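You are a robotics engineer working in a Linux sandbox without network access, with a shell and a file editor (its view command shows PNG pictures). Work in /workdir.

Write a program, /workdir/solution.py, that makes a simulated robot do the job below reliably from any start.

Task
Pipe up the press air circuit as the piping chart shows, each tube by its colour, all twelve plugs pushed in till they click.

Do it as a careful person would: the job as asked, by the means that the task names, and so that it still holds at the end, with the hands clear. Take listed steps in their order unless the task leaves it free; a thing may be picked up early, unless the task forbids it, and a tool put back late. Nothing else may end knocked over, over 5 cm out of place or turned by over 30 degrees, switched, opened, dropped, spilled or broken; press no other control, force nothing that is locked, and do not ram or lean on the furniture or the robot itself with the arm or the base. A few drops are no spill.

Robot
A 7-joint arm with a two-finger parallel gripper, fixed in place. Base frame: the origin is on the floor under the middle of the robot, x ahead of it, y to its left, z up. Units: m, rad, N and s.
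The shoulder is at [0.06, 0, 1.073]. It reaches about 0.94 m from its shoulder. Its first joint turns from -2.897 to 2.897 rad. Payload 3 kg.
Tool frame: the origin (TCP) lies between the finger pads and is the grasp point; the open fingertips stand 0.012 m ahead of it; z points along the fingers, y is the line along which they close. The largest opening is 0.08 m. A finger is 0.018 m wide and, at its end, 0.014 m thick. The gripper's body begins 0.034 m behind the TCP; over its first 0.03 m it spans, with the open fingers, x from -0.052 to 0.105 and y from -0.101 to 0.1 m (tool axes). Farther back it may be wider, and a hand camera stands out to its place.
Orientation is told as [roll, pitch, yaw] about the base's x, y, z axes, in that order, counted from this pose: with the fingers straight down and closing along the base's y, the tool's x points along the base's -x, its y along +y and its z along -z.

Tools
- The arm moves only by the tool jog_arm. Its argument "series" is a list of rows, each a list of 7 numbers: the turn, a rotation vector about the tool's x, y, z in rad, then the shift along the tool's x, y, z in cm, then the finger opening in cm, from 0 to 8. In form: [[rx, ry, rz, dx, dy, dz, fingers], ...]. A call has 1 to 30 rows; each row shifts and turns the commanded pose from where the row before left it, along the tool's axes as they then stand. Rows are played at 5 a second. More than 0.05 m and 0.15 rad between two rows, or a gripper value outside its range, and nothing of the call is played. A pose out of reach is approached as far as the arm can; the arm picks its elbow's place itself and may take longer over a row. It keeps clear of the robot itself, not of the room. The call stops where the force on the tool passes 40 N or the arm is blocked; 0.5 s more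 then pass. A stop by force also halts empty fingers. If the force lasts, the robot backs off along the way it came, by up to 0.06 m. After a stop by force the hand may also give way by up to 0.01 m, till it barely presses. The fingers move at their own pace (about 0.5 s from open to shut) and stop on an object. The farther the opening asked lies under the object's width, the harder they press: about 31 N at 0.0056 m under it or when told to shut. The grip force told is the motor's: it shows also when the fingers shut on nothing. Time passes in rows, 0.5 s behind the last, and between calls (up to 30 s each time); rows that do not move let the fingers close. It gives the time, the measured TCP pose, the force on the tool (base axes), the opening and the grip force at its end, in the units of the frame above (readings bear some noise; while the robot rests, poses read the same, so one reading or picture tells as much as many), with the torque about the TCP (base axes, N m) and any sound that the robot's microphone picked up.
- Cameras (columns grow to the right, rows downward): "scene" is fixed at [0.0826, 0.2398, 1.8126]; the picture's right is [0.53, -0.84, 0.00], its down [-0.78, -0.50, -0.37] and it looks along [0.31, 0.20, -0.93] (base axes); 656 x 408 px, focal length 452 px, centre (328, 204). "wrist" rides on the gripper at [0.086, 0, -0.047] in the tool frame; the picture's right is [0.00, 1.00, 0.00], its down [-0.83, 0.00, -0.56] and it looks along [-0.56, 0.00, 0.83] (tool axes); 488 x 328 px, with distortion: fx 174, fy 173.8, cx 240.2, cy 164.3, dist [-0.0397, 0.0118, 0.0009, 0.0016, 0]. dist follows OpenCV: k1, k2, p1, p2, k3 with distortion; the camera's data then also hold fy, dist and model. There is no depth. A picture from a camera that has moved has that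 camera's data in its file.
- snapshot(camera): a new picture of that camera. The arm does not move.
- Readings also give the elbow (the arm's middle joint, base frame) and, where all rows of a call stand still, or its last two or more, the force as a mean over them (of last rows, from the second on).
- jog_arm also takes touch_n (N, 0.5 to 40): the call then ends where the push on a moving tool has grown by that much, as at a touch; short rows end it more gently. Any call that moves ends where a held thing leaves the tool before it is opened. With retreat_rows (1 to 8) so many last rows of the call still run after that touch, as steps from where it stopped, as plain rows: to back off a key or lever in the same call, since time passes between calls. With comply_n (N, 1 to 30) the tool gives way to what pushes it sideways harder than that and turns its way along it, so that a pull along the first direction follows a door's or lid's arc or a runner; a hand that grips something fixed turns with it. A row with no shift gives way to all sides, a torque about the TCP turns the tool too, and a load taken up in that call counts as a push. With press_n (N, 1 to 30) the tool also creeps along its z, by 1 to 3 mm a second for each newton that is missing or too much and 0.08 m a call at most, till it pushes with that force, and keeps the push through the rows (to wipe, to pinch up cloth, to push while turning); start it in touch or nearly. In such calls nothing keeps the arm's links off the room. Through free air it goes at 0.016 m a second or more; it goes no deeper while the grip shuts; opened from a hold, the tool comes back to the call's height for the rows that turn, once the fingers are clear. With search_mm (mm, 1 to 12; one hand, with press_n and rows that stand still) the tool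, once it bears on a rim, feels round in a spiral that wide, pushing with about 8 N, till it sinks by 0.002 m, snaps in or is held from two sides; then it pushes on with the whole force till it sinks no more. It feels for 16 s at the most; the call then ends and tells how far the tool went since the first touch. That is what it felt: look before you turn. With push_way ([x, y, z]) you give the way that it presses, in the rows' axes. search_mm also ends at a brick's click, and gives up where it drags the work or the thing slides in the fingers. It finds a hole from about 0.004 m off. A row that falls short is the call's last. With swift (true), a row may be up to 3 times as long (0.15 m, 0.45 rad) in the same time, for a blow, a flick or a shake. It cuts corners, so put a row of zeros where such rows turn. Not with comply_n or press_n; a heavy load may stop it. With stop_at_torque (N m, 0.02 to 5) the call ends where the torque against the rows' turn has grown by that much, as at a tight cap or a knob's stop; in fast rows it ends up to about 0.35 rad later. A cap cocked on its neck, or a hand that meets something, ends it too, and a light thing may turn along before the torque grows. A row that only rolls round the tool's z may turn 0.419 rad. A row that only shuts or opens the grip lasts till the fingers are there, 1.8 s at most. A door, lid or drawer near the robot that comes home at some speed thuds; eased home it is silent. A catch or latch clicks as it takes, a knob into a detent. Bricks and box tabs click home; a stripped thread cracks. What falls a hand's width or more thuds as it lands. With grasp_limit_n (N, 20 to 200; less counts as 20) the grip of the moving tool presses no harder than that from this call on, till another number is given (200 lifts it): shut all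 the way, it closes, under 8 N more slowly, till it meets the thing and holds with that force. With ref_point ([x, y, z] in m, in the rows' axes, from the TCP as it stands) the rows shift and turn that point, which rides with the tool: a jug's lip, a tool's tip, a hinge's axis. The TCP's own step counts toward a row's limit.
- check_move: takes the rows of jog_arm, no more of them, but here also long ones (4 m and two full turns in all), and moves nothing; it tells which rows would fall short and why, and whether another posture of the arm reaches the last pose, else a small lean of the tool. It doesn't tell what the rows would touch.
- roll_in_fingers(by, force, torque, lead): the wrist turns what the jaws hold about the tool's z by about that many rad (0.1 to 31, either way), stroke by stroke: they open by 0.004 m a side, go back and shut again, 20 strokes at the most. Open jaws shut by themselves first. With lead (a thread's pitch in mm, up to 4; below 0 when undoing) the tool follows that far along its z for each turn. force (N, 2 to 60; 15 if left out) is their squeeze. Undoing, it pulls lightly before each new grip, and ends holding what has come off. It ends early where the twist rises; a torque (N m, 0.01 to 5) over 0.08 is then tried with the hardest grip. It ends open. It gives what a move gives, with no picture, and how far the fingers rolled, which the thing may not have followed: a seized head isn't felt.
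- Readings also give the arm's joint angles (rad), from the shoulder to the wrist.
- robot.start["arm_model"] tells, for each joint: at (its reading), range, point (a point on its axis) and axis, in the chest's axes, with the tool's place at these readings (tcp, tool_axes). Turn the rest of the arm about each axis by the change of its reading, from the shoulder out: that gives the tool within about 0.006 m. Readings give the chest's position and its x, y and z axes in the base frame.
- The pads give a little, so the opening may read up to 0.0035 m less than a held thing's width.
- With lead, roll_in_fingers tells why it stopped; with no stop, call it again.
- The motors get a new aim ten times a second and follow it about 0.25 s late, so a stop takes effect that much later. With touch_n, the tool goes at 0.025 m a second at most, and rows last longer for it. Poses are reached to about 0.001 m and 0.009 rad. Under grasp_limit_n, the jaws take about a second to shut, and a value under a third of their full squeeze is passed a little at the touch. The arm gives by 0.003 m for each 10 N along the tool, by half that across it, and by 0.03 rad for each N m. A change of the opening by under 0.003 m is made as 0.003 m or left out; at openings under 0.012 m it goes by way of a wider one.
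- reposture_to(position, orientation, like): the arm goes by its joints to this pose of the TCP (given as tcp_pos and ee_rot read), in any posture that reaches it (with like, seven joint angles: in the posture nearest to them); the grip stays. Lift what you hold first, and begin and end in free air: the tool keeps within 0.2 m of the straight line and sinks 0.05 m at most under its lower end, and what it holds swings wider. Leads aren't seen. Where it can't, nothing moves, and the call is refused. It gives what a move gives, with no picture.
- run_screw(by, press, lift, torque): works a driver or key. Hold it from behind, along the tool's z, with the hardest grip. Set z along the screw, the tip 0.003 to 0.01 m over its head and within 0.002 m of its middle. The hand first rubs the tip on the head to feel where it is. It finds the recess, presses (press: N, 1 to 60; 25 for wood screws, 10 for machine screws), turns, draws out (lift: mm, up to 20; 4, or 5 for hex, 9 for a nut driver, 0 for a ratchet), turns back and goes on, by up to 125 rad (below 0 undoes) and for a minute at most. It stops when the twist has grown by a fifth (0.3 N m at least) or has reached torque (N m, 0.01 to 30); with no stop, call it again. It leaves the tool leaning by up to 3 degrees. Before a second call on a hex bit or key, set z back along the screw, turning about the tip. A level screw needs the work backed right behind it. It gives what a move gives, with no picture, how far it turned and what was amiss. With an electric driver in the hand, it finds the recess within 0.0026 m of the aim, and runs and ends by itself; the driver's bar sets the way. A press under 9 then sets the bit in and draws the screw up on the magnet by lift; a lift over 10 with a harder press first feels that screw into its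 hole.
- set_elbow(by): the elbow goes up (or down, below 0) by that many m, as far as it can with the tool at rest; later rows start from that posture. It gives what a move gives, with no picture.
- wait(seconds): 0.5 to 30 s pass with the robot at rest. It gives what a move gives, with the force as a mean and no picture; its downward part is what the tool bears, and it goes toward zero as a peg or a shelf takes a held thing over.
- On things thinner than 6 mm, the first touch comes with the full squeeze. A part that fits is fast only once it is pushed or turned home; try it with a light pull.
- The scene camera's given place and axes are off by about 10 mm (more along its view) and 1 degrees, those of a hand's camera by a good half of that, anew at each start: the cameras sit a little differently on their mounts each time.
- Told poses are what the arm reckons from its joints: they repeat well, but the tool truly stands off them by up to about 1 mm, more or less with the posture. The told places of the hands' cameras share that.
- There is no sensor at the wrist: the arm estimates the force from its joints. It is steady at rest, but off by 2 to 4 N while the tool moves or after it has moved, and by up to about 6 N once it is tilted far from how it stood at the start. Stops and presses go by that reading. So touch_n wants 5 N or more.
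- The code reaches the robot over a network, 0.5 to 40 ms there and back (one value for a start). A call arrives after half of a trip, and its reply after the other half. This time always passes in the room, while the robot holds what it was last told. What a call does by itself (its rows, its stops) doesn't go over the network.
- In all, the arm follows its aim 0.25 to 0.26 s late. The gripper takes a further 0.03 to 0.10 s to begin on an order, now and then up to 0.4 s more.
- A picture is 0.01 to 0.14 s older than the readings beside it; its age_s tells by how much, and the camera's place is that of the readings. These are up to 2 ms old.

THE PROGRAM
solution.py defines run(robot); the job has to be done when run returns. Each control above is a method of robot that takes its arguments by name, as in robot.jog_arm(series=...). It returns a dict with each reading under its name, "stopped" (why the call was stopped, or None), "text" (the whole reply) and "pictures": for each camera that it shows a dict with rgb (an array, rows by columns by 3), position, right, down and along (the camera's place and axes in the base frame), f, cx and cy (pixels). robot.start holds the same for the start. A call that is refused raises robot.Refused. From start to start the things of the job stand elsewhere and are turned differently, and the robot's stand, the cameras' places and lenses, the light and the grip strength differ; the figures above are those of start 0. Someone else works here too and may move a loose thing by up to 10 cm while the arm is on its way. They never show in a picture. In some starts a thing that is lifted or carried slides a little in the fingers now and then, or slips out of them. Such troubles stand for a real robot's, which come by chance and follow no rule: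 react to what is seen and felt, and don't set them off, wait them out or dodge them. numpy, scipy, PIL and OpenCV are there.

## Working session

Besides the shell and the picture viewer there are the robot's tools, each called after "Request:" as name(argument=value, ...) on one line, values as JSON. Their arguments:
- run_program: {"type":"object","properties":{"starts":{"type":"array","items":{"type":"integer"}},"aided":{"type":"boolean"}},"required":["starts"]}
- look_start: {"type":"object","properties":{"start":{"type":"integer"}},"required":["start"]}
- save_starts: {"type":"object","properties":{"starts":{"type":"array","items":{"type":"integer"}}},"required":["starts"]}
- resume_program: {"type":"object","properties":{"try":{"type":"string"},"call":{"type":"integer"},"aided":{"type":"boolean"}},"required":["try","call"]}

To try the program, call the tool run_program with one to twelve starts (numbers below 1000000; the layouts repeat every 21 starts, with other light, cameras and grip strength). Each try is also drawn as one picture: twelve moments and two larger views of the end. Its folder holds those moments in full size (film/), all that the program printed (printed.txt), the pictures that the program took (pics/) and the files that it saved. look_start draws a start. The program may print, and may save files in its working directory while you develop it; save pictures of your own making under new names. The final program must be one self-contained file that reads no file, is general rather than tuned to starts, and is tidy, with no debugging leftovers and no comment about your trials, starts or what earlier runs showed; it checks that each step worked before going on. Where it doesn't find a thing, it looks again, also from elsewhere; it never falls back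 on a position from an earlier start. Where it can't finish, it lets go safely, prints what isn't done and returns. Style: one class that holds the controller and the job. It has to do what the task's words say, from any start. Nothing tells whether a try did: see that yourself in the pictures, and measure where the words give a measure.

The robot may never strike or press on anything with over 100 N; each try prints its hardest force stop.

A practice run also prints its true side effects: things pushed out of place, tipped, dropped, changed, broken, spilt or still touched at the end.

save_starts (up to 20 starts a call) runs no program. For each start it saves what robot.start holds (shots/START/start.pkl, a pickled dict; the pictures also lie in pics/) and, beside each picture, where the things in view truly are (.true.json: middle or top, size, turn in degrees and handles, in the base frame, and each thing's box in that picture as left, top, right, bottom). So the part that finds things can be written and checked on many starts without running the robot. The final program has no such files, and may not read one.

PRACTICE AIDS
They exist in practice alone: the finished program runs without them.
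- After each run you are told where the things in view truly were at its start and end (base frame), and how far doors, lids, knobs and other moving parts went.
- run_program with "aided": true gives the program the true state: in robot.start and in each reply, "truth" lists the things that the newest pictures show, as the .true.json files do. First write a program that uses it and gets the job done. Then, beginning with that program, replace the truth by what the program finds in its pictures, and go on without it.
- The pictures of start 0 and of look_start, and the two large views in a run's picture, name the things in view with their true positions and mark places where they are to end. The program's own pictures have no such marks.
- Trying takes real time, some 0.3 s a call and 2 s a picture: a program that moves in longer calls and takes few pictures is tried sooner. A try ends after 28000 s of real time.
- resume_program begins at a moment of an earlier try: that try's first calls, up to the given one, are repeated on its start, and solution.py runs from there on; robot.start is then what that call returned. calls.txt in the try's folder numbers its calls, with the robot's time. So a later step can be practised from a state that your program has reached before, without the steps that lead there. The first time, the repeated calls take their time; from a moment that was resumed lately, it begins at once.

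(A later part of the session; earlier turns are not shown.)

```bash
cd /workdir && cp main.py solution.py && wc -l solution.py && sed -n 1,330p solution.py
```

```text
1285 solution.py
"""Pipe up the press air circuit: six coloured tubes, twelve push-in plugs.

The work is planned in a bench frame: the origin lies on the table under the middle of the row of
ports, x points into the ports, y to the left along the row and z up. A pose of the hand is
[x, y, z, heading, tilt, roll]; at heading 0 and a positive tilt the fingers lean toward the ports.
"""
from types import SimpleNamespace

import cv2
import numpy as np
from scipy import ndimage
from scipy.optimize import least_squares
from scipy.spatial import cKDTree
from scipy.spatial.transform import Rotation

COLOURS = ("red", "yellow", "blue", "green", "black", "white")

# The chart leans back behind the row. It is measured to the right and up from the middle of its line of ports.
CHART_LEAN = np.radians(30)
CHART_Z = 0.152
CHART_BOXES = ((-0.113, -0.041), (-0.026, 0.026), (0.041, 0.113))
CHART_BOX_HEIGHT = 0.082
CHART_PORTS = np.array([-184, -149.5, -98, -77.5, -57, -12, 12, 57, 77.5, 98, 149.5, 184]) / 1000
CHART_INKS = np.array([[0.82, 0.26, 0.26], [1.03, 0.89, 0.32], [0.28, 0.52, 0.96],
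                       [0.28, 0.62, 0.41], [0.22, 0.22, 0.23], [1.08, 1.1, 1.15]])

# The row of blocks; ports are listed from left to right.
BENCH_HEIGHT = 0.74
PORT_NAMES = ("ram cylinder DOWN", "ram cylinder UP", "ram valve A", "ram valve B", "ram valve P",
              "manifold RAM", "manifold TRAY", "tray valve P", "tray valve A", "tray valve B",
              "tray cylinder IN", "tray cylinder OUT")
PORT_Y = np.array([0.320, 0.260, 0.171, 0.135, 0.099, 0.021, -0.021, -0.099, -0.135, -0.171, -0.260, -0.320])
PORT_Z = 0.036
BLOCKS = ((0, 1), (2, 3, 4), (5, 6), (7, 8, 9), (10, 11))
VALVE_Y = 0.135

# A plug, measured along its axis from the front of its sleeve.
PLUG_RADIUS = 0.007
SLEEVE_RINGS = ((0.0, PLUG_RADIUS), (-0.024, PLUG_RADIUS), (-0.029, 0.004))
STEM = 0.0122
GRIP_BACK = 0.0155
SEATED_GAP = 0.0028

# A tail is a tube with one plug in: its length from the back of that plug, and how far it straightens once laid.
TAIL_LENGTH = 0.29
TAIL_SPRING = 0.19

# A tube with both plugs in hangs as a loop; one that lies under it is drawn out this far before it is lifted.
CLEAR_OF_LOOPS = -0.2

# The hand.
SHOULDER = np.array([0.06, 0.0, 1.073])
FINGERS_DOWN = np.diag([-1.0, 1.0, -1.0])
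HAND_BOXES = (((-0.032, 0.032), (-0.102, 0.102), (-0.11, -0.034)),
              ((-0.052, -0.032), (-0.03, 0.03), (-0.11, -0.049)),
              ((0.068, 0.108), (-0.025, 0.025), (-0.075, -0.034)))
HAND_POINTS = np.array([[x, y, z] for bx, by, bz in HAND_BOXES
                        for x in bx for y in np.linspace(*by, 5) for z in np.linspace(*bz, 4)])
FINGER_THICK = 0.014
STRETCH = 0.70
WRIST_TURN = np.radians([-110.0, 200.0])
WORK_TILT = 0.33
JAW = 0.022
PRESS_RISES = (0.0008, 0.002, -0.0005)
TRAVEL_Z = 0.12
HANG_Z = 0.30
REST = np.array([-0.2, 0.0, 0.36, 0.0, 0.0, 0.0])

UP = np.array([0.0, 0.0, 1.0])
FAR_AWAY = np.array([9.0, 9.0])


class Setback(Exception):
    """A step did not work; the table has to be looked at again."""


# ---------------------------------------------------------------- geometry

def direction(heading):
    return np.array([np.cos(heading), np.sin(heading), 0.0])


def sideways(heading):
    return direction(heading + np.pi / 2)


def turn_z(angle):
    return np.array([direction(angle), sideways(angle), UP]).T


def unwrap(angle, lowest):
    return (angle - lowest) % (2 * np.pi) + lowest


def hand_axes(pose):
    return Rotation.from_euler("ZXY", [pose[3], pose[5], -pose[4]]).as_matrix() @ FINGERS_DOWN


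def hand_pose(point, heading, tilt, roll=0.0):
    return np.array([*point, heading, tilt, roll], float)


def shifted(pose, shift):
    return pose + np.r_[shift, 0.0, 0.0, 0.0]


def at_height(pose, z):
    return shifted(pose, (z - pose[2]) * UP)


def tip_depth(tilt):
    """How far the lowest edge of the fingertips lies under the TCP."""
    return 0.012 * np.cos(tilt) + 0.009 * abs(np.sin(tilt))


def tube_grasp(point, heading):
    """The pose that takes a tube from above with the very fingertips, so as to leave any tube under it."""
    return at_height(hand_pose(point, heading, 0.0), tip_depth(0.0) + max(0.0006, point[2] - 0.0042))


def clears_blocks(pose):
    """Whether the hand's body stays off the blocks, their fittings and the chart behind them."""
    x, y, z = (pose[:3] + HAND_POINTS @ hand_axes(pose).T).T
    limit = np.where(z < 0.075, -0.005, np.where(z < 0.118, 0.012, 0.04 + 0.3 * z))
    return bool(np.all((x < limit) | (np.abs(y) > 0.40)))


def tail_point(port, slant, length=TAIL_LENGTH):
    """The place and heading, at some length, of a tube that curves out of a port to end at that slant to the left."""
    turn = slant * (length / TAIL_LENGTH) ** 0.6
    root = np.array([-0.03, PORT_Y[port], 0.0])
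    return root + length * np.cos(0.3 * turn) * direction(np.pi - turn), np.pi - 1.5 * turn


def cheapest(options):
    return min(options, key=lambda option: option[0])


def points_in_box(points, centre, heading, along, across):
    """How many of the points lie in a rectangle that is laid out along a heading."""
    rel = points - centre[:2]
    a, b = rel @ direction(heading)[:2], rel @ sideways(heading)[:2]
    return int(np.sum((a > along[0]) & (a < along[1]) & (np.abs(b) < across)))


# ---------------------------------------------------------------- pictures

def make_view(picture):
    u, _, vt = np.linalg.svd(np.array([picture["right"], picture["down"], picture["along"]], float).T)
    fx, fy = picture["f"], picture.get("fy", picture["f"])
    lens = np.array([[fx, 0, picture["cx"]], [0, fy, picture["cy"]], [0, 0, 1.0]])
    return SimpleNamespace(rgb=picture["rgb"].astype(np.float32), lens=lens,
                           dist=np.array(picture.get("dist", np.zeros(5)), float),
                           told_axes=u @ vt, told_place=np.array(picture["position"], float),
                           last_row=picture["rgb"].shape[0] - 1)


def place_view(view, origin, yaw, mount):
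    """Express the camera in the bench frame, corrected by how it sits on its mount."""
    back = turn_z(-yaw)
    view.axes = back @ view.told_axes @ cv2.Rodrigues(np.array(mount[:3]))[0]
    view.place = back @ (view.told_place + view.told_axes @ mount[3:] - origin)
    return view


def project(view, points):
    q = (points - view.place) @ view.axes
    x, y = np.moveaxis(np.clip(q[..., :2] / np.maximum(q[..., 2:], 1e-4), -2.5, 2.5), -1, 0)
    k1, k2, p1, p2, k3 = view.dist
    r2 = x * x + y * y
    gain = 1 + r2 * (k1 + r2 * (k2 + r2 * k3))
    bent = np.stack([x * gain + 2 * p1 * x * y + p2 * (r2 + 2 * x * x),
                     y * gain + p1 * (r2 + 2 * y * y) + 2 * p2 * x * y], -1)
    return bent * np.diag(view.lens)[:2] + view.lens[:2, 2]


def cast(view, pixels, axis, value):
    """Where the rays through the pixels meet the plane on which one coordinate has that value."""
    flat = cv2.undistortPoints(np.array(pixels, float).reshape(-1, 1, 2), view.lens, view.dist).reshape(-1, 2)
    rays = np.c_[flat, np.ones(len(flat))] @ view.axes.T
    return view.place + rays * ((value - view.place[axis]) / rays[:, axis])[:, None]


def sample(view, points):
    """The colours seen at a grid of points, and which of them show in the picture short of the fingers."""
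    u, v = np.moveaxis(project(view, points).astype(np.float32), -1, 0)
    seen = (u >= 0) & (u <= view.rgb.shape[1] - 1) & (v >= 0) & (v <= view.last_row)
    return cv2.remap(view.rgb, u, v, cv2.INTER_LINEAR), seen


def level_grid(xs, ys, z, cell):
    x, y = np.meshgrid(np.arange(*xs, cell), np.arange(*ys, cell), indexing="ij")
    return np.stack([x, y, np.full_like(x, z)], -1)


def grid_round(point, span, z, cell):
    return level_grid((point[0] - span, point[0] + span), (point[1] - span, point[1] + span), z, cell)


def along_rays(eye, points, z):
    """The points at a height on the lines from the eye through the given points."""
    return eye + (points - eye) * ((eye[2] - z) / (eye[2] - points[..., 2]))[..., None]


def block_masks(rgb):
    """Pixels painted like the blue valve, the red manifold and the green valve."""
    r, g, b = np.moveaxis(rgb + 8, -1, 0)
    return (b > 1.25 * r) & (b > 1.1 * g), (r > 1.8 * g) & (r > 1.8 * b), (g > 1.15 * r) & (g > 1.12 * b)


def spot_row(view, shoulder):
    """A rough place and heading of the row, from its three coloured blocks; None if they don't show."""
    cell = 0.005
    grid = grid_round(shoulder, 1.1, 0.055, cell)
    blue, red, green = (cv2.blur(m.astype(np.float32), (9, 9)) for m in block_masks(sample(view, grid)[0]))
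    cells = np.argwhere((red > 0.2) & (np.linalg.norm(grid[..., :2] - shoulder[:2], axis=2) < 0.92))
    best = (0.45, None)
    for heading in np.radians(np.arange(0, 360, 3)) if len(cells) else ():
        def share(paint, x, y):
            step = (x * direction(heading) + y * sideways(heading))[:2] / cell
            return ndimage.map_coordinates(paint, (cells + step).T, order=1)
        score = np.cbrt(share(red, 0, 0) * np.prod(
            [sum(share(paint, 0, side * VALVE_Y + dy) for dy in (-0.03, 0, 0.03)) / 3
             * (1 - share(paint, -0.09, side * VALVE_Y)) for paint, side in ((blue, 1), (green, -1))], 0))
        if score.max() > best[0]:
            best = (score.max(), (grid[tuple(cells[score.argmax()])] * [1, 1, 0] - 0.02 * direction(heading), heading))
    return best[1]


def find_rings(view, span):
    """The pixels at the middles of the brass port rings, sought on the plane of the blocks' faces."""
    cell = 0.0005
    y, z = np.meshgrid(np.arange(-0.42, 0.42, cell), np.arange(PORT_Z - span, PORT_Z + span, cell))
    r, g, b = cv2.split(sample(view, np.stack([np.zeros_like(y), y, z], -1))[0])
    brass = np.clip((np.minimum(r, 1.4 * g) - 1.25 * b) / (r + 15), 0, 0.5)
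    dx, dy = np.meshgrid(np.arange(-24, 25), np.arange(-24, 25))
    radius = np.hypot(dx, dy) * cell

    def band_mean(image, inner, outer):
        band = ((radius >= inner) & (radius <= outer)).astype(np.float32)
        return cv2.filter2D(image, -1, band / band.sum())

    score = (np.clip(band_mean(brass, 0.0045, 0.007) - band_mean(brass, 0.0095, 0.012), 0, 1)
             * np.clip(1 - band_mean(r, 0, 0.0022) / (band_mean(r, 0.0045, 0.007) + 1), 0, 1))
    rim = (radius > 0.0048) & (radius < 0.006)
    found = []
    for row, col in np.argwhere((score == ndimage.maximum_filter(score, 25)) & (score > 0.015)):
        middle = np.array([col, row], float)
        for _ in range(6):
            patch = cv2.getRectSubPix(r, radius.shape, tuple(middle))
            dark = np.clip(0.85 * np.median(patch[rim]) - patch, 0, None) * (radius < 0.005)
            middle += np.array([np.sum(dark * dx), np.sum(dark * dy)]) / (dark.sum() + 1e-6)
        around = cv2.getRectSubPix(brass, radius.shape, tuple(middle))[rim]
        if np.hypot(*(middle - [col, row])) < 4 and np.percentile(around, 10) > 0.4 * np.median(around):
            found.append((score[row, col], 0.0, y[0, 0] + middle[0] * cell, z[0, 0] + middle[1] * cell))
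    if len(found) < 3:
        return np.zeros((0, 2))
    found = np.array(found)
    return project(view, found[found[:, 0] > 0.35 * np.sort(found[:, 0])[-3], 1:])


def match_row(view):
    """The middle and heading of the row from the pattern of its rings; None if too few of them fit."""
    pixels = find_rings(view, 0.07)
    if len(pixels) < 8:
        return None
    rings = cast(view, pixels, 2, PORT_Z)[:, :2] @ [1, 1j]
    first, second = np.triu_indices(len(PORT_Y), 3)
    best = (7.0, None)
    for p in rings:
        for q in rings:
            for a, scale in zip(first, (p - q) / (PORT_Y[first] - PORT_Y[second])):
                if abs(abs(scale) - 1) < 0.08 and abs(np.angle(scale / 1j)) < 0.35:
                    middle = p - scale * PORT_Y[a]
                    miss = np.abs((middle + scale * PORT_Y)[:, None] - rings).min(1)
                    score = np.clip(1 - (miss / 0.008) ** 2, 0, 1).sum()
                    if score > best[0]:
                        best = (score, (np.array([middle.real, middle.imag, 0.0]), np.angle(scale / 1j)))
    return best[1]


def chart_points(place, right, up):
    """Points of the chart; its place is [x, y, heading], and many places may be given at once."""
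    x, y, heading = np.moveaxis(np.array(place, float)[..., None, :], -1, 0)
    flat = x + 1j * y + (up * np.sin(CHART_LEAN) - 1j * right) * np.exp(1j * heading)
    return np.stack([flat.real, flat.imag, np.broadcast_to(CHART_Z + up * np.cos(CHART_LEAN), flat.shape)], -1)


def read_chart(view):
    """The colour in which each port is drawn; None unless the chart shows clearly."""
    paints = cv2.GaussianBlur(np.dstack(block_masks(view.rgb)).astype(np.float32), (0, 0), 1.0)
    rises = np.linspace(0.008, CHART_BOX_HEIGHT - 0.004, 8)
    probes = np.array([(side + way * 0.002 * sign, up, box, sign) for box, sides in enumerate(CHART_BOXES)
                       for side, way in zip(sides, (1, -1)) for sign in (1, -1) for up in rises])

    def scores(places):
        u, v = np.moveaxis(project(view, chart_points(places, probes[:, 0], probes[:, 1])), -1, 0)
        seen = ndimage.map_coordinates(paints, [v, u, np.broadcast_to(probes[:, 2], u.shape)], order=1)
        return 2 * np.mean(seen * probes[:, 3], -1)

    places = np.mgrid[0.12:0.33:0.01, -0.3:0.3:0.004, -0.4:0.41:0.1].reshape(3, -1).T
    place = places[scores(places).argmax()]
    for zoom in (1.0, 0.5, 0.25):
        places = place + zoom * np.mgrid[-5:6, -5:6, -5:6].reshape(3, -1).T * [0.003, 0.001, 0.025]
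        place = places[scores(places).argmax()]
    right, up = np.meshgrid(np.linspace(-0.002, 0.002, 3), np.linspace(-0.002, 0.002, 3))
    lines = np.array([sample(view, chart_points([place], port + right.ravel(), up.ravel()))[0].mean((0, 1))
                      for port in CHART_PORTS])
    paper = np.median(sample(view, chart_points([place], np.linspace(-0.19, 0.19, 50), -0.125))[0][0], 0)
    tints = np.log((lines + 5) / (paper + 5))[:, None] - np.log(CHART_INKS)
    inks = np.linalg.norm(tints - 0.4 * tints.mean(-1, keepdims=True), axis=-1).argmin(1)
    if scores([place])[0] < 0.3 or np.any(np.bincount(inks, minlength=6) != 2):
        return None
    return tuple(COLOURS[ink] for ink in inks)


def find_edge(view):
    """How far before the blocks the table's top ends."""
    grid = level_grid((-0.42, -0.2), (-0.25, 0.25), 0.0, 0.001)
    rgb, seen = sample(view, grid)
    rise = ndimage.gaussian_filter1d(rgb.sum(-1), 1.5, axis=0, order=1) * ndimage.binary_erosion(seen, iterations=6)
    return grid[np.median(rise, axis=1).argmax(), 0, 0]


def tube_masks(view, grid, edge):
    """For each colour, the cells of a level grid that show it, judged against the table round them."""
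    rgb, seen = sample(view, grid)
    behind = along_rays(view.place, grid, 0.0)[..., 0]
    seen &= behind < -0.002
    table = seen & (behind > edge + 0.003)
```

```bash
cd /workdir && sed -n 330,800p solution.py
```

```text
    table = seen & (behind > edge + 0.003)
    step = max(1, round(0.004 / (grid[1, 0, 0] - grid[0, 0, 0])))
    if not table[::step, ::step].any():
        return {name: np.zeros_like(seen) for name in (*COLOURS, "brass")}
    coarse, bare = rgb[::step, ::step], table[::step, ::step]
    tint = np.log(coarse + 6) - np.log(coarse[..., 1:2] + 6)
    bare = bare & (np.linalg.norm(tint - np.median(tint[bare], 0), axis=-1) < 0.15)
    nearest = ndimage.distance_transform_edt(~ndimage.binary_erosion(bare, border_value=1),
                                             return_distances=False, return_indices=True)
    ground = ndimage.median_filter(coarse[tuple(nearest)], (13, 13, 1), mode="mirror")
    ground = cv2.resize(cv2.blur(ground, (3, 3)), rgb.shape[1::-1])
    r, g, b = np.moveaxis(np.log((rgb + 6) / (ground + 6)), -1, 0)
    warm, cool, light = r - g, b - g, (r + g + b) / 3
    gold = (cool < -0.42) & (np.abs(warm) < 0.45)
    masks = {"red": (warm > 0.36) & (cool > -0.35), "blue": (cool - warm > 0.55) & (cool > 0.17),
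             "green": (warm < -0.28) & (cool < 0.1), "yellow": gold & (g > -0.22) & (warm < 0.16)}
    masks["brass"] = gold & ~masks["yellow"]
    plain = table & ~np.any(list(masks.values()), 0)
    masks["black"] = plain & (light < -0.58)
    masks["white"] = plain & (cool - 0.5 * warm > 0.10) & (light > -0.02 + 0.5 * np.maximum(cool - warm - 0.35, 0))
    core = np.ones((round(0.75 * step),) * 2, bool)
    masks["white"] = ndimage.binary_opening(masks["white"], core)
    return {name: mask & seen for name, mask in masks.items()}


def drop_specks(mask, least):
    _, labels, stats, _ = cv2.connectedComponentsWithStats(mask.astype(np.uint8))
    return mask & (stats[:, cv2.CC_STAT_AREA] >= least)[labels]


def find_plugs(mask, brass, grid):
    """The sleeves in one colour's mask, best first, each as the place of its front and its heading."""
    cell = grid[1, 0, 0] - grid[0, 0, 0]
    soft, gold = (ndimage.gaussian_filter(m.astype(np.float32), 0.001 / cell) for m in (mask, brass))
    thick = ndimage.gaussian_filter(soft, 0.004 / cell)
    headings = np.radians(np.arange(0, 360, 6))
    nudges = level_grid((-0.006, 0.0061), (-0.006, 0.0061), 0, 0.001)[..., :2].reshape(-1, 2) @ [1, 1j]
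    plugs = []
    for peak in np.argwhere((thick == ndimage.maximum_filter(thick, round(0.025 / cell))) & (thick > 0.68)):
        middles = grid[tuple(peak)][:2] @ [1, 1j] + nudges

        def share(image, alongs, acrosses):
            spots = np.add.outer(np.array(alongs), 1j * np.array(acrosses)).ravel() / 1000
            at = middles[:, None, None] + np.exp(1j * headings)[:, None] * spots - grid[0, 0, :2] @ [1, 1j]
            return ndimage.map_coordinates(image, [at.real / cell, at.imag / cell], order=1).mean(-1)

        score = (share(soft, (-10, -5, 0, 5, 10), (-4.5, 0, 4.5)) - share(soft, (-10, -5, 0, 5, 10), (-10, 10))
                 - 0.4 * share(soft, (15, -20), (-5.5, 5.5)) - 0.3 * share(soft, (28, 32), (-3, 0, 3))
                 + 0.3 * share(soft, (-17, -22, -28), (0,)) + 0.2 * share(gold, (16, 20), (0,)))
        i, j = np.unravel_index(score.argmax(), score.shape)
        front = np.array([middles[i].real, middles[i].imag, PLUG_RADIUS]) + 0.012 * direction(headings[j])
        if score.max() > 0.8 and all(np.linalg.norm(front - p.front) > 0.012 for p in plugs):
            plugs.append(SimpleNamespace(front=front, heading=headings[j], pitch=0.0, score=score.max()))
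    return sorted(plugs, key=lambda p: -p.score)


def plug_axis(plug):
    return np.cos(plug.pitch) * direction(plug.heading) + np.sin(plug.pitch) * UP


def grip_point(plug):
    return plug.front - GRIP_BACK * plug_axis(plug)


def sharp_edges(view, grid, mask):
    """The points of a fine level grid, on or beside a mask, at which the picture has a sharp edge."""
    rgb = sample(view, grid)[0]
    even = np.clip(cv2.GaussianBlur(rgb, (0, 0), 1.0) * 170 / np.percentile(rgb[..., 1], 75), 0, 255)
    edges = cv2.Canny(even.astype(np.uint8), 50, 80, L2gradient=True) > 0
    return grid[edges & (ndimage.distance_transform_edt(~mask) < 12)]


def outline_gaps(plug, eye, points):
    """How many millimetres points of a level plane lie outside the sleeve's outline, as seen from the eye."""
    if not len(points):
        return np.zeros(0)
    axis, side = plug_axis(plug), sideways(plug.heading)
    angles = np.linspace(0, 2 * np.pi, 20, endpoint=False)[:, None]
    circle = np.cos(angles) * side + np.sin(angles) * np.cross(axis, side)
    body = np.vstack([plug.front + along * axis + radius * circle for along, radius in SLEEVE_RINGS])
    flat = 1000 * along_rays(eye, body, points[0, 2])[:, :2]
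    hull = flat[cv2.convexHull(np.float32(flat), returnPoints=False).ravel()] @ [1, 1j]
    sides = np.roll(hull, -1) - hull
    return (-(1000 * points[:, :2] @ [[1], [1j]] - hull) / (sides / np.abs(sides))).imag.max(1)


def outline_cover(plug, outlines):
    return sum(np.exp(-(outline_gaps(plug, *outline) / 0.6) ** 2).sum() for outline in outlines)


def fit_plug(plug, outlines):
    """Fit the sleeve to edge points, given with their camera's place for each view.

    The plug is taken to lie flat unless it fits clearly better with its front or its rear raised.
    """
    def posed(x):
        front, rear = x[3:] if len(x) > 3 else (0.0, 0.0)
        return SimpleNamespace(front=np.r_[x[:2], PLUG_RADIUS + front], heading=x[2],
                               pitch=np.arctan2(front - rear, -SLEEVE_RINGS[1][0]))

    def fit(*lifts):
        eye = outlines[0][0]
        x = np.r_[(plug.front + (eye - plug.front) * sum(lifts[:1]) / eye[2])[:2], plug.heading, lifts]
        for gate in (4.0, 2.0, 1.2):
            near = [(eye, points[np.abs(outline_gaps(posed(x), eye, points)) < gate]) for eye, points in outlines]
            if min(len(points) for _, points in near) < 30:
                break
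            x = least_squares(lambda x: np.concatenate([outline_gaps(posed(x), *outline) for outline in near]), x,
                              loss="cauchy", f_scale=gate / 4, x_scale=[1, 1, 50, 1, 1][:len(x)],
                              bounds=([-9, -9, -99, 0, 0][:len(x)], np.inf)).x
        fitted = posed(x)
        fitted.cover = outline_cover(fitted, outlines)
        return fitted

    flat = fit()
    guesses = ((0.0005, 0.002), (0.006, 0.006), (0.006, 0.001), (0.001, 0.006), (0.014, 0.014))
    raised = max((fit(*lifts) for lifts in guesses), key=lambda fitted: fitted.cover)
    return raised if raised.cover > 1.15 * flat.cover else flat


def port_gap(view, port, colour, edge):
    """How far a sleeve stands off its port, from where it narrows; infinite if no plug of that colour is in."""
    cell = 0.0005
    grid = level_grid((-0.11, 0.0), PORT_Y[port] + np.array([-0.05, 0.05]), PORT_Z, cell)
    root = (np.abs(grid[..., 0] + 0.034) < 0.008) & (np.abs(grid[..., 1] - PORT_Y[port]) < 0.002)
    if tube_masks(view, grid, edge)[colour][root].mean() < 0.3:
        return np.inf
    strip = level_grid((-0.048, -0.021), PORT_Y[port] + np.array([-0.012, 0.0121]), PORT_Z, cell)
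    tones = np.log(sample(view, strip)[0] + 6)
    sleeve = np.median(tones[-4:, 14:-14], (0, 1))
    beside = np.median(tones[:, np.r_[-6:6]], 1)[:, None]
    widths = cell * np.sum(np.linalg.norm(tones - sleeve, axis=-1) < np.linalg.norm(tones - beside, axis=-1), 1)
    return cell * np.sum(widths > 1.4 * PLUG_RADIUS) - 0.007


# ---------------------------------------------------------------- controller and job

class PressPiping:
    """Drives the arm and does the job."""

    def __init__(self, robot):
        self.robot = robot
        self.reading = robot.start
        self.origin, self.yaw = BENCH_HEIGHT * UP, 0.0
        self.mount = np.zeros(6)
        self.opening = 0.08
        self.aim = self.pose()
        self.clicked = False
        self.edge = -0.32
        self.piping = None
        self.seated = []
        self.unclicked = set()
        self.inspections = 0
        self.pressed = []
        self.tidied = []
        self.tubes = {}
        self.failed_spots = []
        self.hole_offsets = []

    # -- the arm

    def shoulder(self):
        return turn_z(-self.yaw) @ (SHOULDER - self.origin)

    def bearing(self, point):
        rel = point[:2] - self.shoulder()[:2]
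        return np.arctan2(rel[1], rel[0])

    def pose(self):
        """The measured pose; the last joint tells which whole turn its heading is in."""
        back = turn_z(-self.yaw)
        point = back @ (np.array(self.reading["tcp_pos"]) - self.origin)
        heading, roll, lean = Rotation.from_matrix(
            back @ Rotation.from_euler("xyz", self.reading["ee_rot"]).as_matrix()).as_euler("ZXY")
        heading = unwrap(heading, self.bearing(point) - self.reading["joint angles"][6] - np.pi)
        return hand_pose(point, heading, -lean, roll)

    def wrist_heading(self, point, heading):
        return unwrap(heading, self.bearing(point) + WRIST_TURN.mean() - np.pi)

    def within_wrist(self, point, heading):
        return np.clip(heading, *(self.bearing(point) + WRIST_TURN + [0.03, -0.03]))

    def stretch(self, pose):
        """How far the wrist is from the shoulder."""
        fingers = hand_axes(pose)[:, 2]
        wrist = pose[:3] - 0.207 * fingers - self.shoulder()
        return np.hypot(wrist @ fingers, np.linalg.norm(np.cross(wrist, fingers)) - 0.088)

    def reaches(self, pose):
        return 0.25 < self.stretch(pose) < STRETCH and WRIST_TURN[0] < pose[3] - self.bearing(pose) < WRIST_TURN[1]

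    def within_reach(self, pose):
        return shifted(pose, min(0.0, STRETCH - self.stretch(pose)) * direction(self.bearing(pose)))

    def play(self, poses, step=0.045, **options):
        """Lead the commanded pose through the poses; returns why the arm stopped, if it did."""
        rows = []
        for goal in poses:
            start, change = self.aim, goal - self.aim
            count = max(1, int(np.ceil(max(np.linalg.norm(change[:3]) / step, np.linalg.norm(change[3:]) / 0.125))))
            for i in range(1, count + 1):
                axes, following = hand_axes(self.aim), start + change * i / count
                turn = Rotation.from_matrix(axes.T @ hand_axes(following)).as_rotvec()
                rows.append(np.r_[turn, 100 * axes.T @ (following - self.aim)[:3], 100 * self.opening].tolist())
                self.aim = following
        for i in range(0, len(rows), 30):
            self.reading = self.robot.jog_arm(series=rows[i:i + 30], **options)
            self.clicked |= any(word in str(self.reading.get("heard")) for word in ("snap", "click"))
            if self.reading["stopped"] or "out of reach" in self.reading["text"]:
                self.aim = self.pose()
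                return self.reading["stopped"] or "the arm came to the end of its reach"
        return None

    def move(self, *poses, step=0.045):
        """Go through free air and make sure of having arrived."""
        self.aim = self.pose()
        stopped = self.play([*map(self.within_reach, poses[:-1]), poses[-1]], step)
        miss = self.pose() - poses[-1]
        if stopped or np.linalg.norm(miss[:3]) > 0.008 or np.abs(miss[3:]).max() > 0.06:
            raise Setback(stopped or "the arm did not get there")

    def travel(self, goal):
        """Go up, across above everything on the table, round the robot's own column, and down."""
        start = self.pose()
        start, end = at_height(start, max(start[2], TRAVEL_Z)), at_height(goal, max(goal[2], TRAVEL_Z))
        middle = (start + end) / 2
        reach = [np.linalg.norm((p[:3] - self.shoulder())[:2]) for p in (start, middle, end)]
        outward = min(0.38, (reach[0] + reach[2]) / 2) - reach[1]
        detour = [shifted(middle, outward * direction(self.bearing(middle)))] if outward > 0.02 else []
        self.move(start, *detour, end, goal, goal)

    def mind_posture(self):
        """The elbow drifts round as the wrist turns, till joints run out; set it straight high over the table."""
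        if abs(self.reading["joint angles"][2]) > 0.65:
            self.aim = self.pose()
            self.play([self.within_reach(at_height(self.aim, 0.25)), REST])
            self.reading = self.robot.reposture_to(position=self.reading["tcp_pos"], orientation=self.reading["ee_rot"],
                                                   like=[self.yaw, -0.2, 0.0, 2.3, 0.0, 1.1, 0.0])

    def push_felt(self):
        return -np.dot(self.reading["wrist_force"], direction(self.yaw))

    def set_fingers(self, opening):
        self.opening = opening
        self.play([self.aim] * 3)
        return self.reading["gripper_width"]

    def lower(self, goal):
        """Go down ever more slowly to the goal or to the first touch; returns the pose reached."""
        self.aim = self.pose()
        gap = self.aim[2] - goal[2]
        rows = [shifted(goal, height * UP) for height in np.r_[np.arange(gap, 0.003, -0.0025), 0.002, 0.001, 0.0]]
        if self.play(rows, touch_n=7) and self.pose()[2] > goal[2] + 0.003:
            self.play([goal], step=0.001, touch_n=7)
        return self.pose()

    def descend(self, goal):
        """Go over to a pose on the table and down to it, feeling the way from where seated plugs may be met."""
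        self.move(at_height(goal, self.pose()[2]), at_height(goal, max(goal[2] + 0.018, 0.06 * (goal[0] > -0.075))))
        return self.lower(goal)

    def look(self):
        view = place_view(make_view(self.robot.snapshot(camera="wrist")["pictures"]["wrist"]),
                          self.origin, self.yaw, self.mount)
        pose = self.pose()
        view.last_row = project(view, pose[:3] + hand_axes(pose) @ [0.009, 0.0, 0.012])[1] - 4
        return view

    def look_from(self, pose):
        self.travel(self.within_reach(pose))
        return self.look()

    def side_views(self, point, grasp, height):
        """Two pictures of a point that is to be grasped, from either side of the grasp."""
        outward = sideways(grasp[3]) * (-1 if sideways(grasp[3])[0] > 0 else 1)
        views = []
        for aside, go in ((0.06, self.travel), (-0.04, lambda goal: self.move(goal, goal))):
            beside = point + aside * outward + 0.035 * direction(grasp[3])
            station = at_height(hand_pose(beside, grasp[3], 0.05), height)
            while not clears_blocks(station):
                station[2] += 0.01
            if not self.reaches(station):
                station = at_height(shifted(grasp, aside * outward), station[2] + 0.02)
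            go(station)
            views.append(self.look())
        return views

    # -- finding the row of ports

    def set_frame(self, point, heading):
        self.origin = self.origin + turn_z(self.yaw) @ point
        self.yaw = unwrap(self.yaw + heading, -np.pi)

    def rough_rows(self):
        """Guesses at the row, from the start's pictures and then from a look round."""
        def guess(picture):
            return spot_row(place_view(make_view(picture), self.origin, self.yaw, np.zeros(6)), self.shoulder())

        for camera in ("scene", "wrist"):
            yield guess(self.robot.start["pictures"][camera])
        for bearing in np.radians([45, 0, -45, -90, -45, 0, 45, 90]):
            heading = unwrap(bearing - self.yaw, -np.pi)
            self.travel(at_height(hand_pose(self.shoulder() + 0.38 * direction(heading), heading, 0.15), 0.36))
            for camera in ("wrist", "scene"):
                yield guess(self.robot.snapshot(camera=camera)["pictures"][camera])

    def confirm_row(self, rough):
        self.set_frame(*rough)
        for y in (0.0, 0.06):
            match = match_row(self.look_from(hand_pose([-0.18, y, 0.22], 0.0, 0.3)))
            if match:
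                self.set_frame(*match)
                return self.calibrate()
        return False

    def find_row(self):
        return any(self.attempt(self.confirm_row, rough) for rough in self.rough_rows() if rough)

    def calibrate(self):
        """Look at the rings from many sides; solve for the row's place and the camera's mount together."""
        stations = ((-0.06, 0.26, 0.10, 0.0, 0.35, 0.0), (-0.08, 0.12, 0.12, 0.7, 0.1, 0.0),
                    (-0.06, 0.10, 0.13, -0.6, 0.55, 0.0), (-0.07, 0.0, 0.13, 0.0, 0.3, 0.4),
                    (-0.06, 0.0, 0.10, 0.0, 0.0, 0.0), (-0.06, 0.0, 0.13, 0.0, 0.6, 0.0),
                    (-0.07, 0.0, 0.13, 0.0, 0.3, -0.4), (-0.06, -0.10, 0.13, 0.6, 0.55, 0.0),
                    (-0.08, -0.12, 0.12, -0.7, 0.1, 0.0), (-0.06, -0.26, 0.10, 0.0, 0.35, 0.0))
        views = [self.look()] + [self.look_from(np.array(station)) for station in stations]
        ports = np.c_[np.zeros(12), PORT_Y, np.full(12, PORT_Z)]
        x = np.r_[self.origin, self.yaw, self.mount]
        for gate in (0.025, 0.006):
            sightings = []
            for view in views:
                pixels = find_rings(place_view(view, x[:3], x[3], x[4:]), gate + 0.015)
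                if len(pixels):
                    miss = np.linalg.norm(cast(view, pixels, 0, 0.0)[:, None] - ports, axis=2)
                    sightings.append((view, ports[miss.argmin(1)][miss.min(1) < gate], pixels[miss.min(1) < gate]))
            if sum(len(pixels) for _, _, pixels in sightings) < 30:
                return False
            fit = least_squares(lambda x: np.concatenate(
                [(project(place_view(view, x[:3], x[3], x[4:]), points) - pixels).ravel()
                 for view, points, pixels in sightings]), x, loss="soft_l1", f_scale=0.5, x_scale=0.001)
            x = fit.x
        if np.median(np.abs(fit.fun)) > 0.6:
            return False
        self.origin, self.yaw, self.mount = x[:3], x[3], x[4:]
        return True

    def read_chart_from(self, point):
        self.opening = 0.08
        self.piping = read_chart(self.look_from(hand_pose(point, 0.0, 0.9)))
        return self.piping is not None

    def study_chart(self):
        stations = ((-0.02, 0.0, 0.27), (-0.02, 0.08, 0.26), (-0.02, -0.08, 0.26), (-0.06, 0.0, 0.29))
        return any(self.attempt(self.read_chart_from, point) for point in stations)

    # -- finding the tubes

    def ports_of(self, colour):
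        """The right-hand port comes first: from there the wrist has room to turn the other plug round."""
        return [port for port in reversed(range(12)) if self.piping[port] == colour]

    def open_ports(self, colour):
        return [port for port in self.ports_of(colour) if port not in self.seated]

    def tail_ports(self):
        return [port for port in self.seated if self.open_ports(self.piping[port])]

    def survey(self):
        """Map the table from above: where each tube lies or hangs, and its loose plugs."""
        self.opening = 0.08
        stations = (-0.28, 0.0, 0.28) if self.pose()[1] < 0 else (0.28, 0.0, -0.28)
        views = [self.look_from(hand_pose([-0.16, y, 0.22], 0.0, -0.32)) for y in stations]
        self.edge = find_edge(views[1])
        self.map_tubes(views)

    def tubes_with(self, loose_ends):
        return [colour for colour in COLOURS if len(self.open_ports(colour)) == loose_ends]

    def tube_height(self, colour, points):
        """About how high a tube runs at these points: it sinks from its ports toward the table."""
        held = [port for port in self.ports_of(colour) if port in self.seated]
        if len(held) == 1:
            return np.interp(np.hypot(points[:, 0], points[:, 1] - PORT_Y[held[0]]), (0.05, 0.2), (PORT_Z, 0.005))
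        return np.full(len(points), 0.03 if held else 0.005)

    def map_tubes(self, views):
        grid = level_grid((-0.38, 0.0), (-0.58, 0.58), 0.005, 0.001)
        eyes = np.array([view.place for view in views])

        def nearest_view(points):
            return np.abs(points[..., 1:2] - eyes[:, 1]).argmin(-1)

        layers = [tube_masks(view, grid, self.edge) for view in views]
        mosaic = {name: np.choose(nearest_view(grid), [layer[name] for layer in layers]) for name in layers[0]}
        overhead = ndimage.binary_dilation(
            np.any([mosaic[colour] & (colour not in self.tubes_with(2)) for colour in COLOURS], 0), iterations=4)
        for colour in COLOURS:
            points = [level_grid((-0.06, 0.0), PORT_Y[port] + np.array([-0.003, 0.003]), PORT_Z, 0.001).reshape(-1, 3)
                      for port in self.ports_of(colour) if port in self.seated]
            for index, (eye, layer) in enumerate(zip(eyes, layers)):
                flat = true = grid[drop_specks(layer[colour], 80)]
                for _ in range(2):
                    true = along_rays(eye, flat, self.tube_height(colour, true))
                points.append(true[nearest_view(true) == index])
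            points, loose_ends = np.vstack(points), len(self.open_ports(colour))
            points = points[points[:, 0] > (-1.0 if loose_ends else -0.2)]
            mask = drop_specks(mosaic[colour], 80)
            pieces = np.bincount(ndimage.label(mask | overhead, np.ones((3, 3)))[0][mask])
            clear_of_ports = grid[..., 0] < (-1.0, -0.07, 0.0)[loose_ends]
            plugs = find_plugs(mask & clear_of_ports, mosaic["brass"], grid)[:loose_ends]
            stem = level_grid((0.0, STEM), (-0.002, 0.0021), 0.0, 0.001).reshape(-1, 3)
            body = np.vstack([points] + [plug.front + stem @ turn_z(plug.heading).T for plug in plugs])
            self.tubes[colour] = SimpleNamespace(
                points=points, lying=body[body[:, 2] < 0.013, :2], hanging=body[body[:, 2] >= 0.013, :2],
                pieces=int(np.sum(pieces > 150)), plugs=plugs)

    def others(self, colour, kind):
        return np.vstack([getattr(tube, kind) for name, tube in self.tubes.items() if name != colour])

    def room_from(self, colour):
        """A function that gives, for points, how far the other tubes are from each, up to 0.06 m."""
        tree = cKDTree(np.vstack([self.others(colour, "lying"), self.others(colour, "hanging"), FAR_AWAY]))
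        return lambda points: np.minimum(tree.query(np.atleast_2d(points)[:, :2])[0], 0.06)

    def covered(self, colour):
        """Whether another tube hangs over this one."""
        hanging = cKDTree(np.vstack([self.others(colour, "hanging"), FAR_AWAY]))
        return bool(np.any(hanging.query(self.tubes[colour].lying)[0] < 0.008))

    def free_run(self, colour, point, across):
        """How far a lane that leads from a point away from the blocks is free of hanging tubes."""
        ahead, aside = (point[:2] - self.others(colour, "hanging")).T
        return np.min(ahead[(ahead > 0) & (np.abs(aside) < across)], initial=np.inf)

    def failures_at(self, point):
        return sum(np.linalg.norm(point[:2] - spot[:2]) < 0.015 for spot in self.failed_spots)

    def blocked(self, colour, point, heading):
        """Whether another tube is where the open fingers come down astride a point."""
        across = JAW / 2 + FINGER_THICK
        return (points_in_box(self.others(colour, "lying"), point, heading, (-0.011, 0.011), across) > 8
                or points_in_box(self.others(colour, "hanging"), point, heading, (-0.022, 0.008), across + 0.008) > 8)

    def grasp_cost(self, colour, point, pose):
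        """How awkward it is to grasp at a point; None if the hand can't get there or has failed there twice."""
        if not (self.reaches(pose) and clears_blocks(pose)) or self.failures_at(point) >= 2:
            return None
        lying, hanging, heading = self.others(colour, "lying"), self.others(colour, "hanging"), pose[3]
        return (0.7 * (points_in_box(lying, point, heading, (-0.016, 0.016), JAW / 2 + FINGER_THICK + 0.005) > 8)
                + 1.5 * (points_in_box(hanging, point, heading, (-0.12, -0.07), 0.025) > 8)
                + 0.5 * (points_in_box(hanging, point, heading, (-0.05, 0.03), 0.1) > 8)
                + 2.0 * self.failures_at(point))

    def plug_grasp(self, colour, plug):
        """The pose that takes a plug from behind, as low as the table allows.

        At the end of the wrist's range the hand may stand a little askew: the fingers turn the plug as they shut.
        """
        point, tilt = grip_point(plug), min(WORK_TILT + plug.pitch, WORK_TILT + 0.03)
        second = len(self.open_ports(colour)) == 1
        heading = unwrap(plug.heading, -0.6) if second else self.wrist_heading(point, plug.heading)
        pose = hand_pose(point, np.clip(self.within_wrist(point, heading), heading - 0.25, heading + 0.25), tilt)
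        depth = max(0.004, (tip_depth(tilt) + 0.0006 - point[2]) / np.cos(tilt))
        return shifted(pose, -depth * hand_axes(pose)[:, 2])

    # -- choosing what to do next

    def tail_slants(self, colour, port):
        """Slants at which a tube may run out of a port, each with how ill its far plug would lie there; best first."""
        room, choices = self.room_from(colour), []
```

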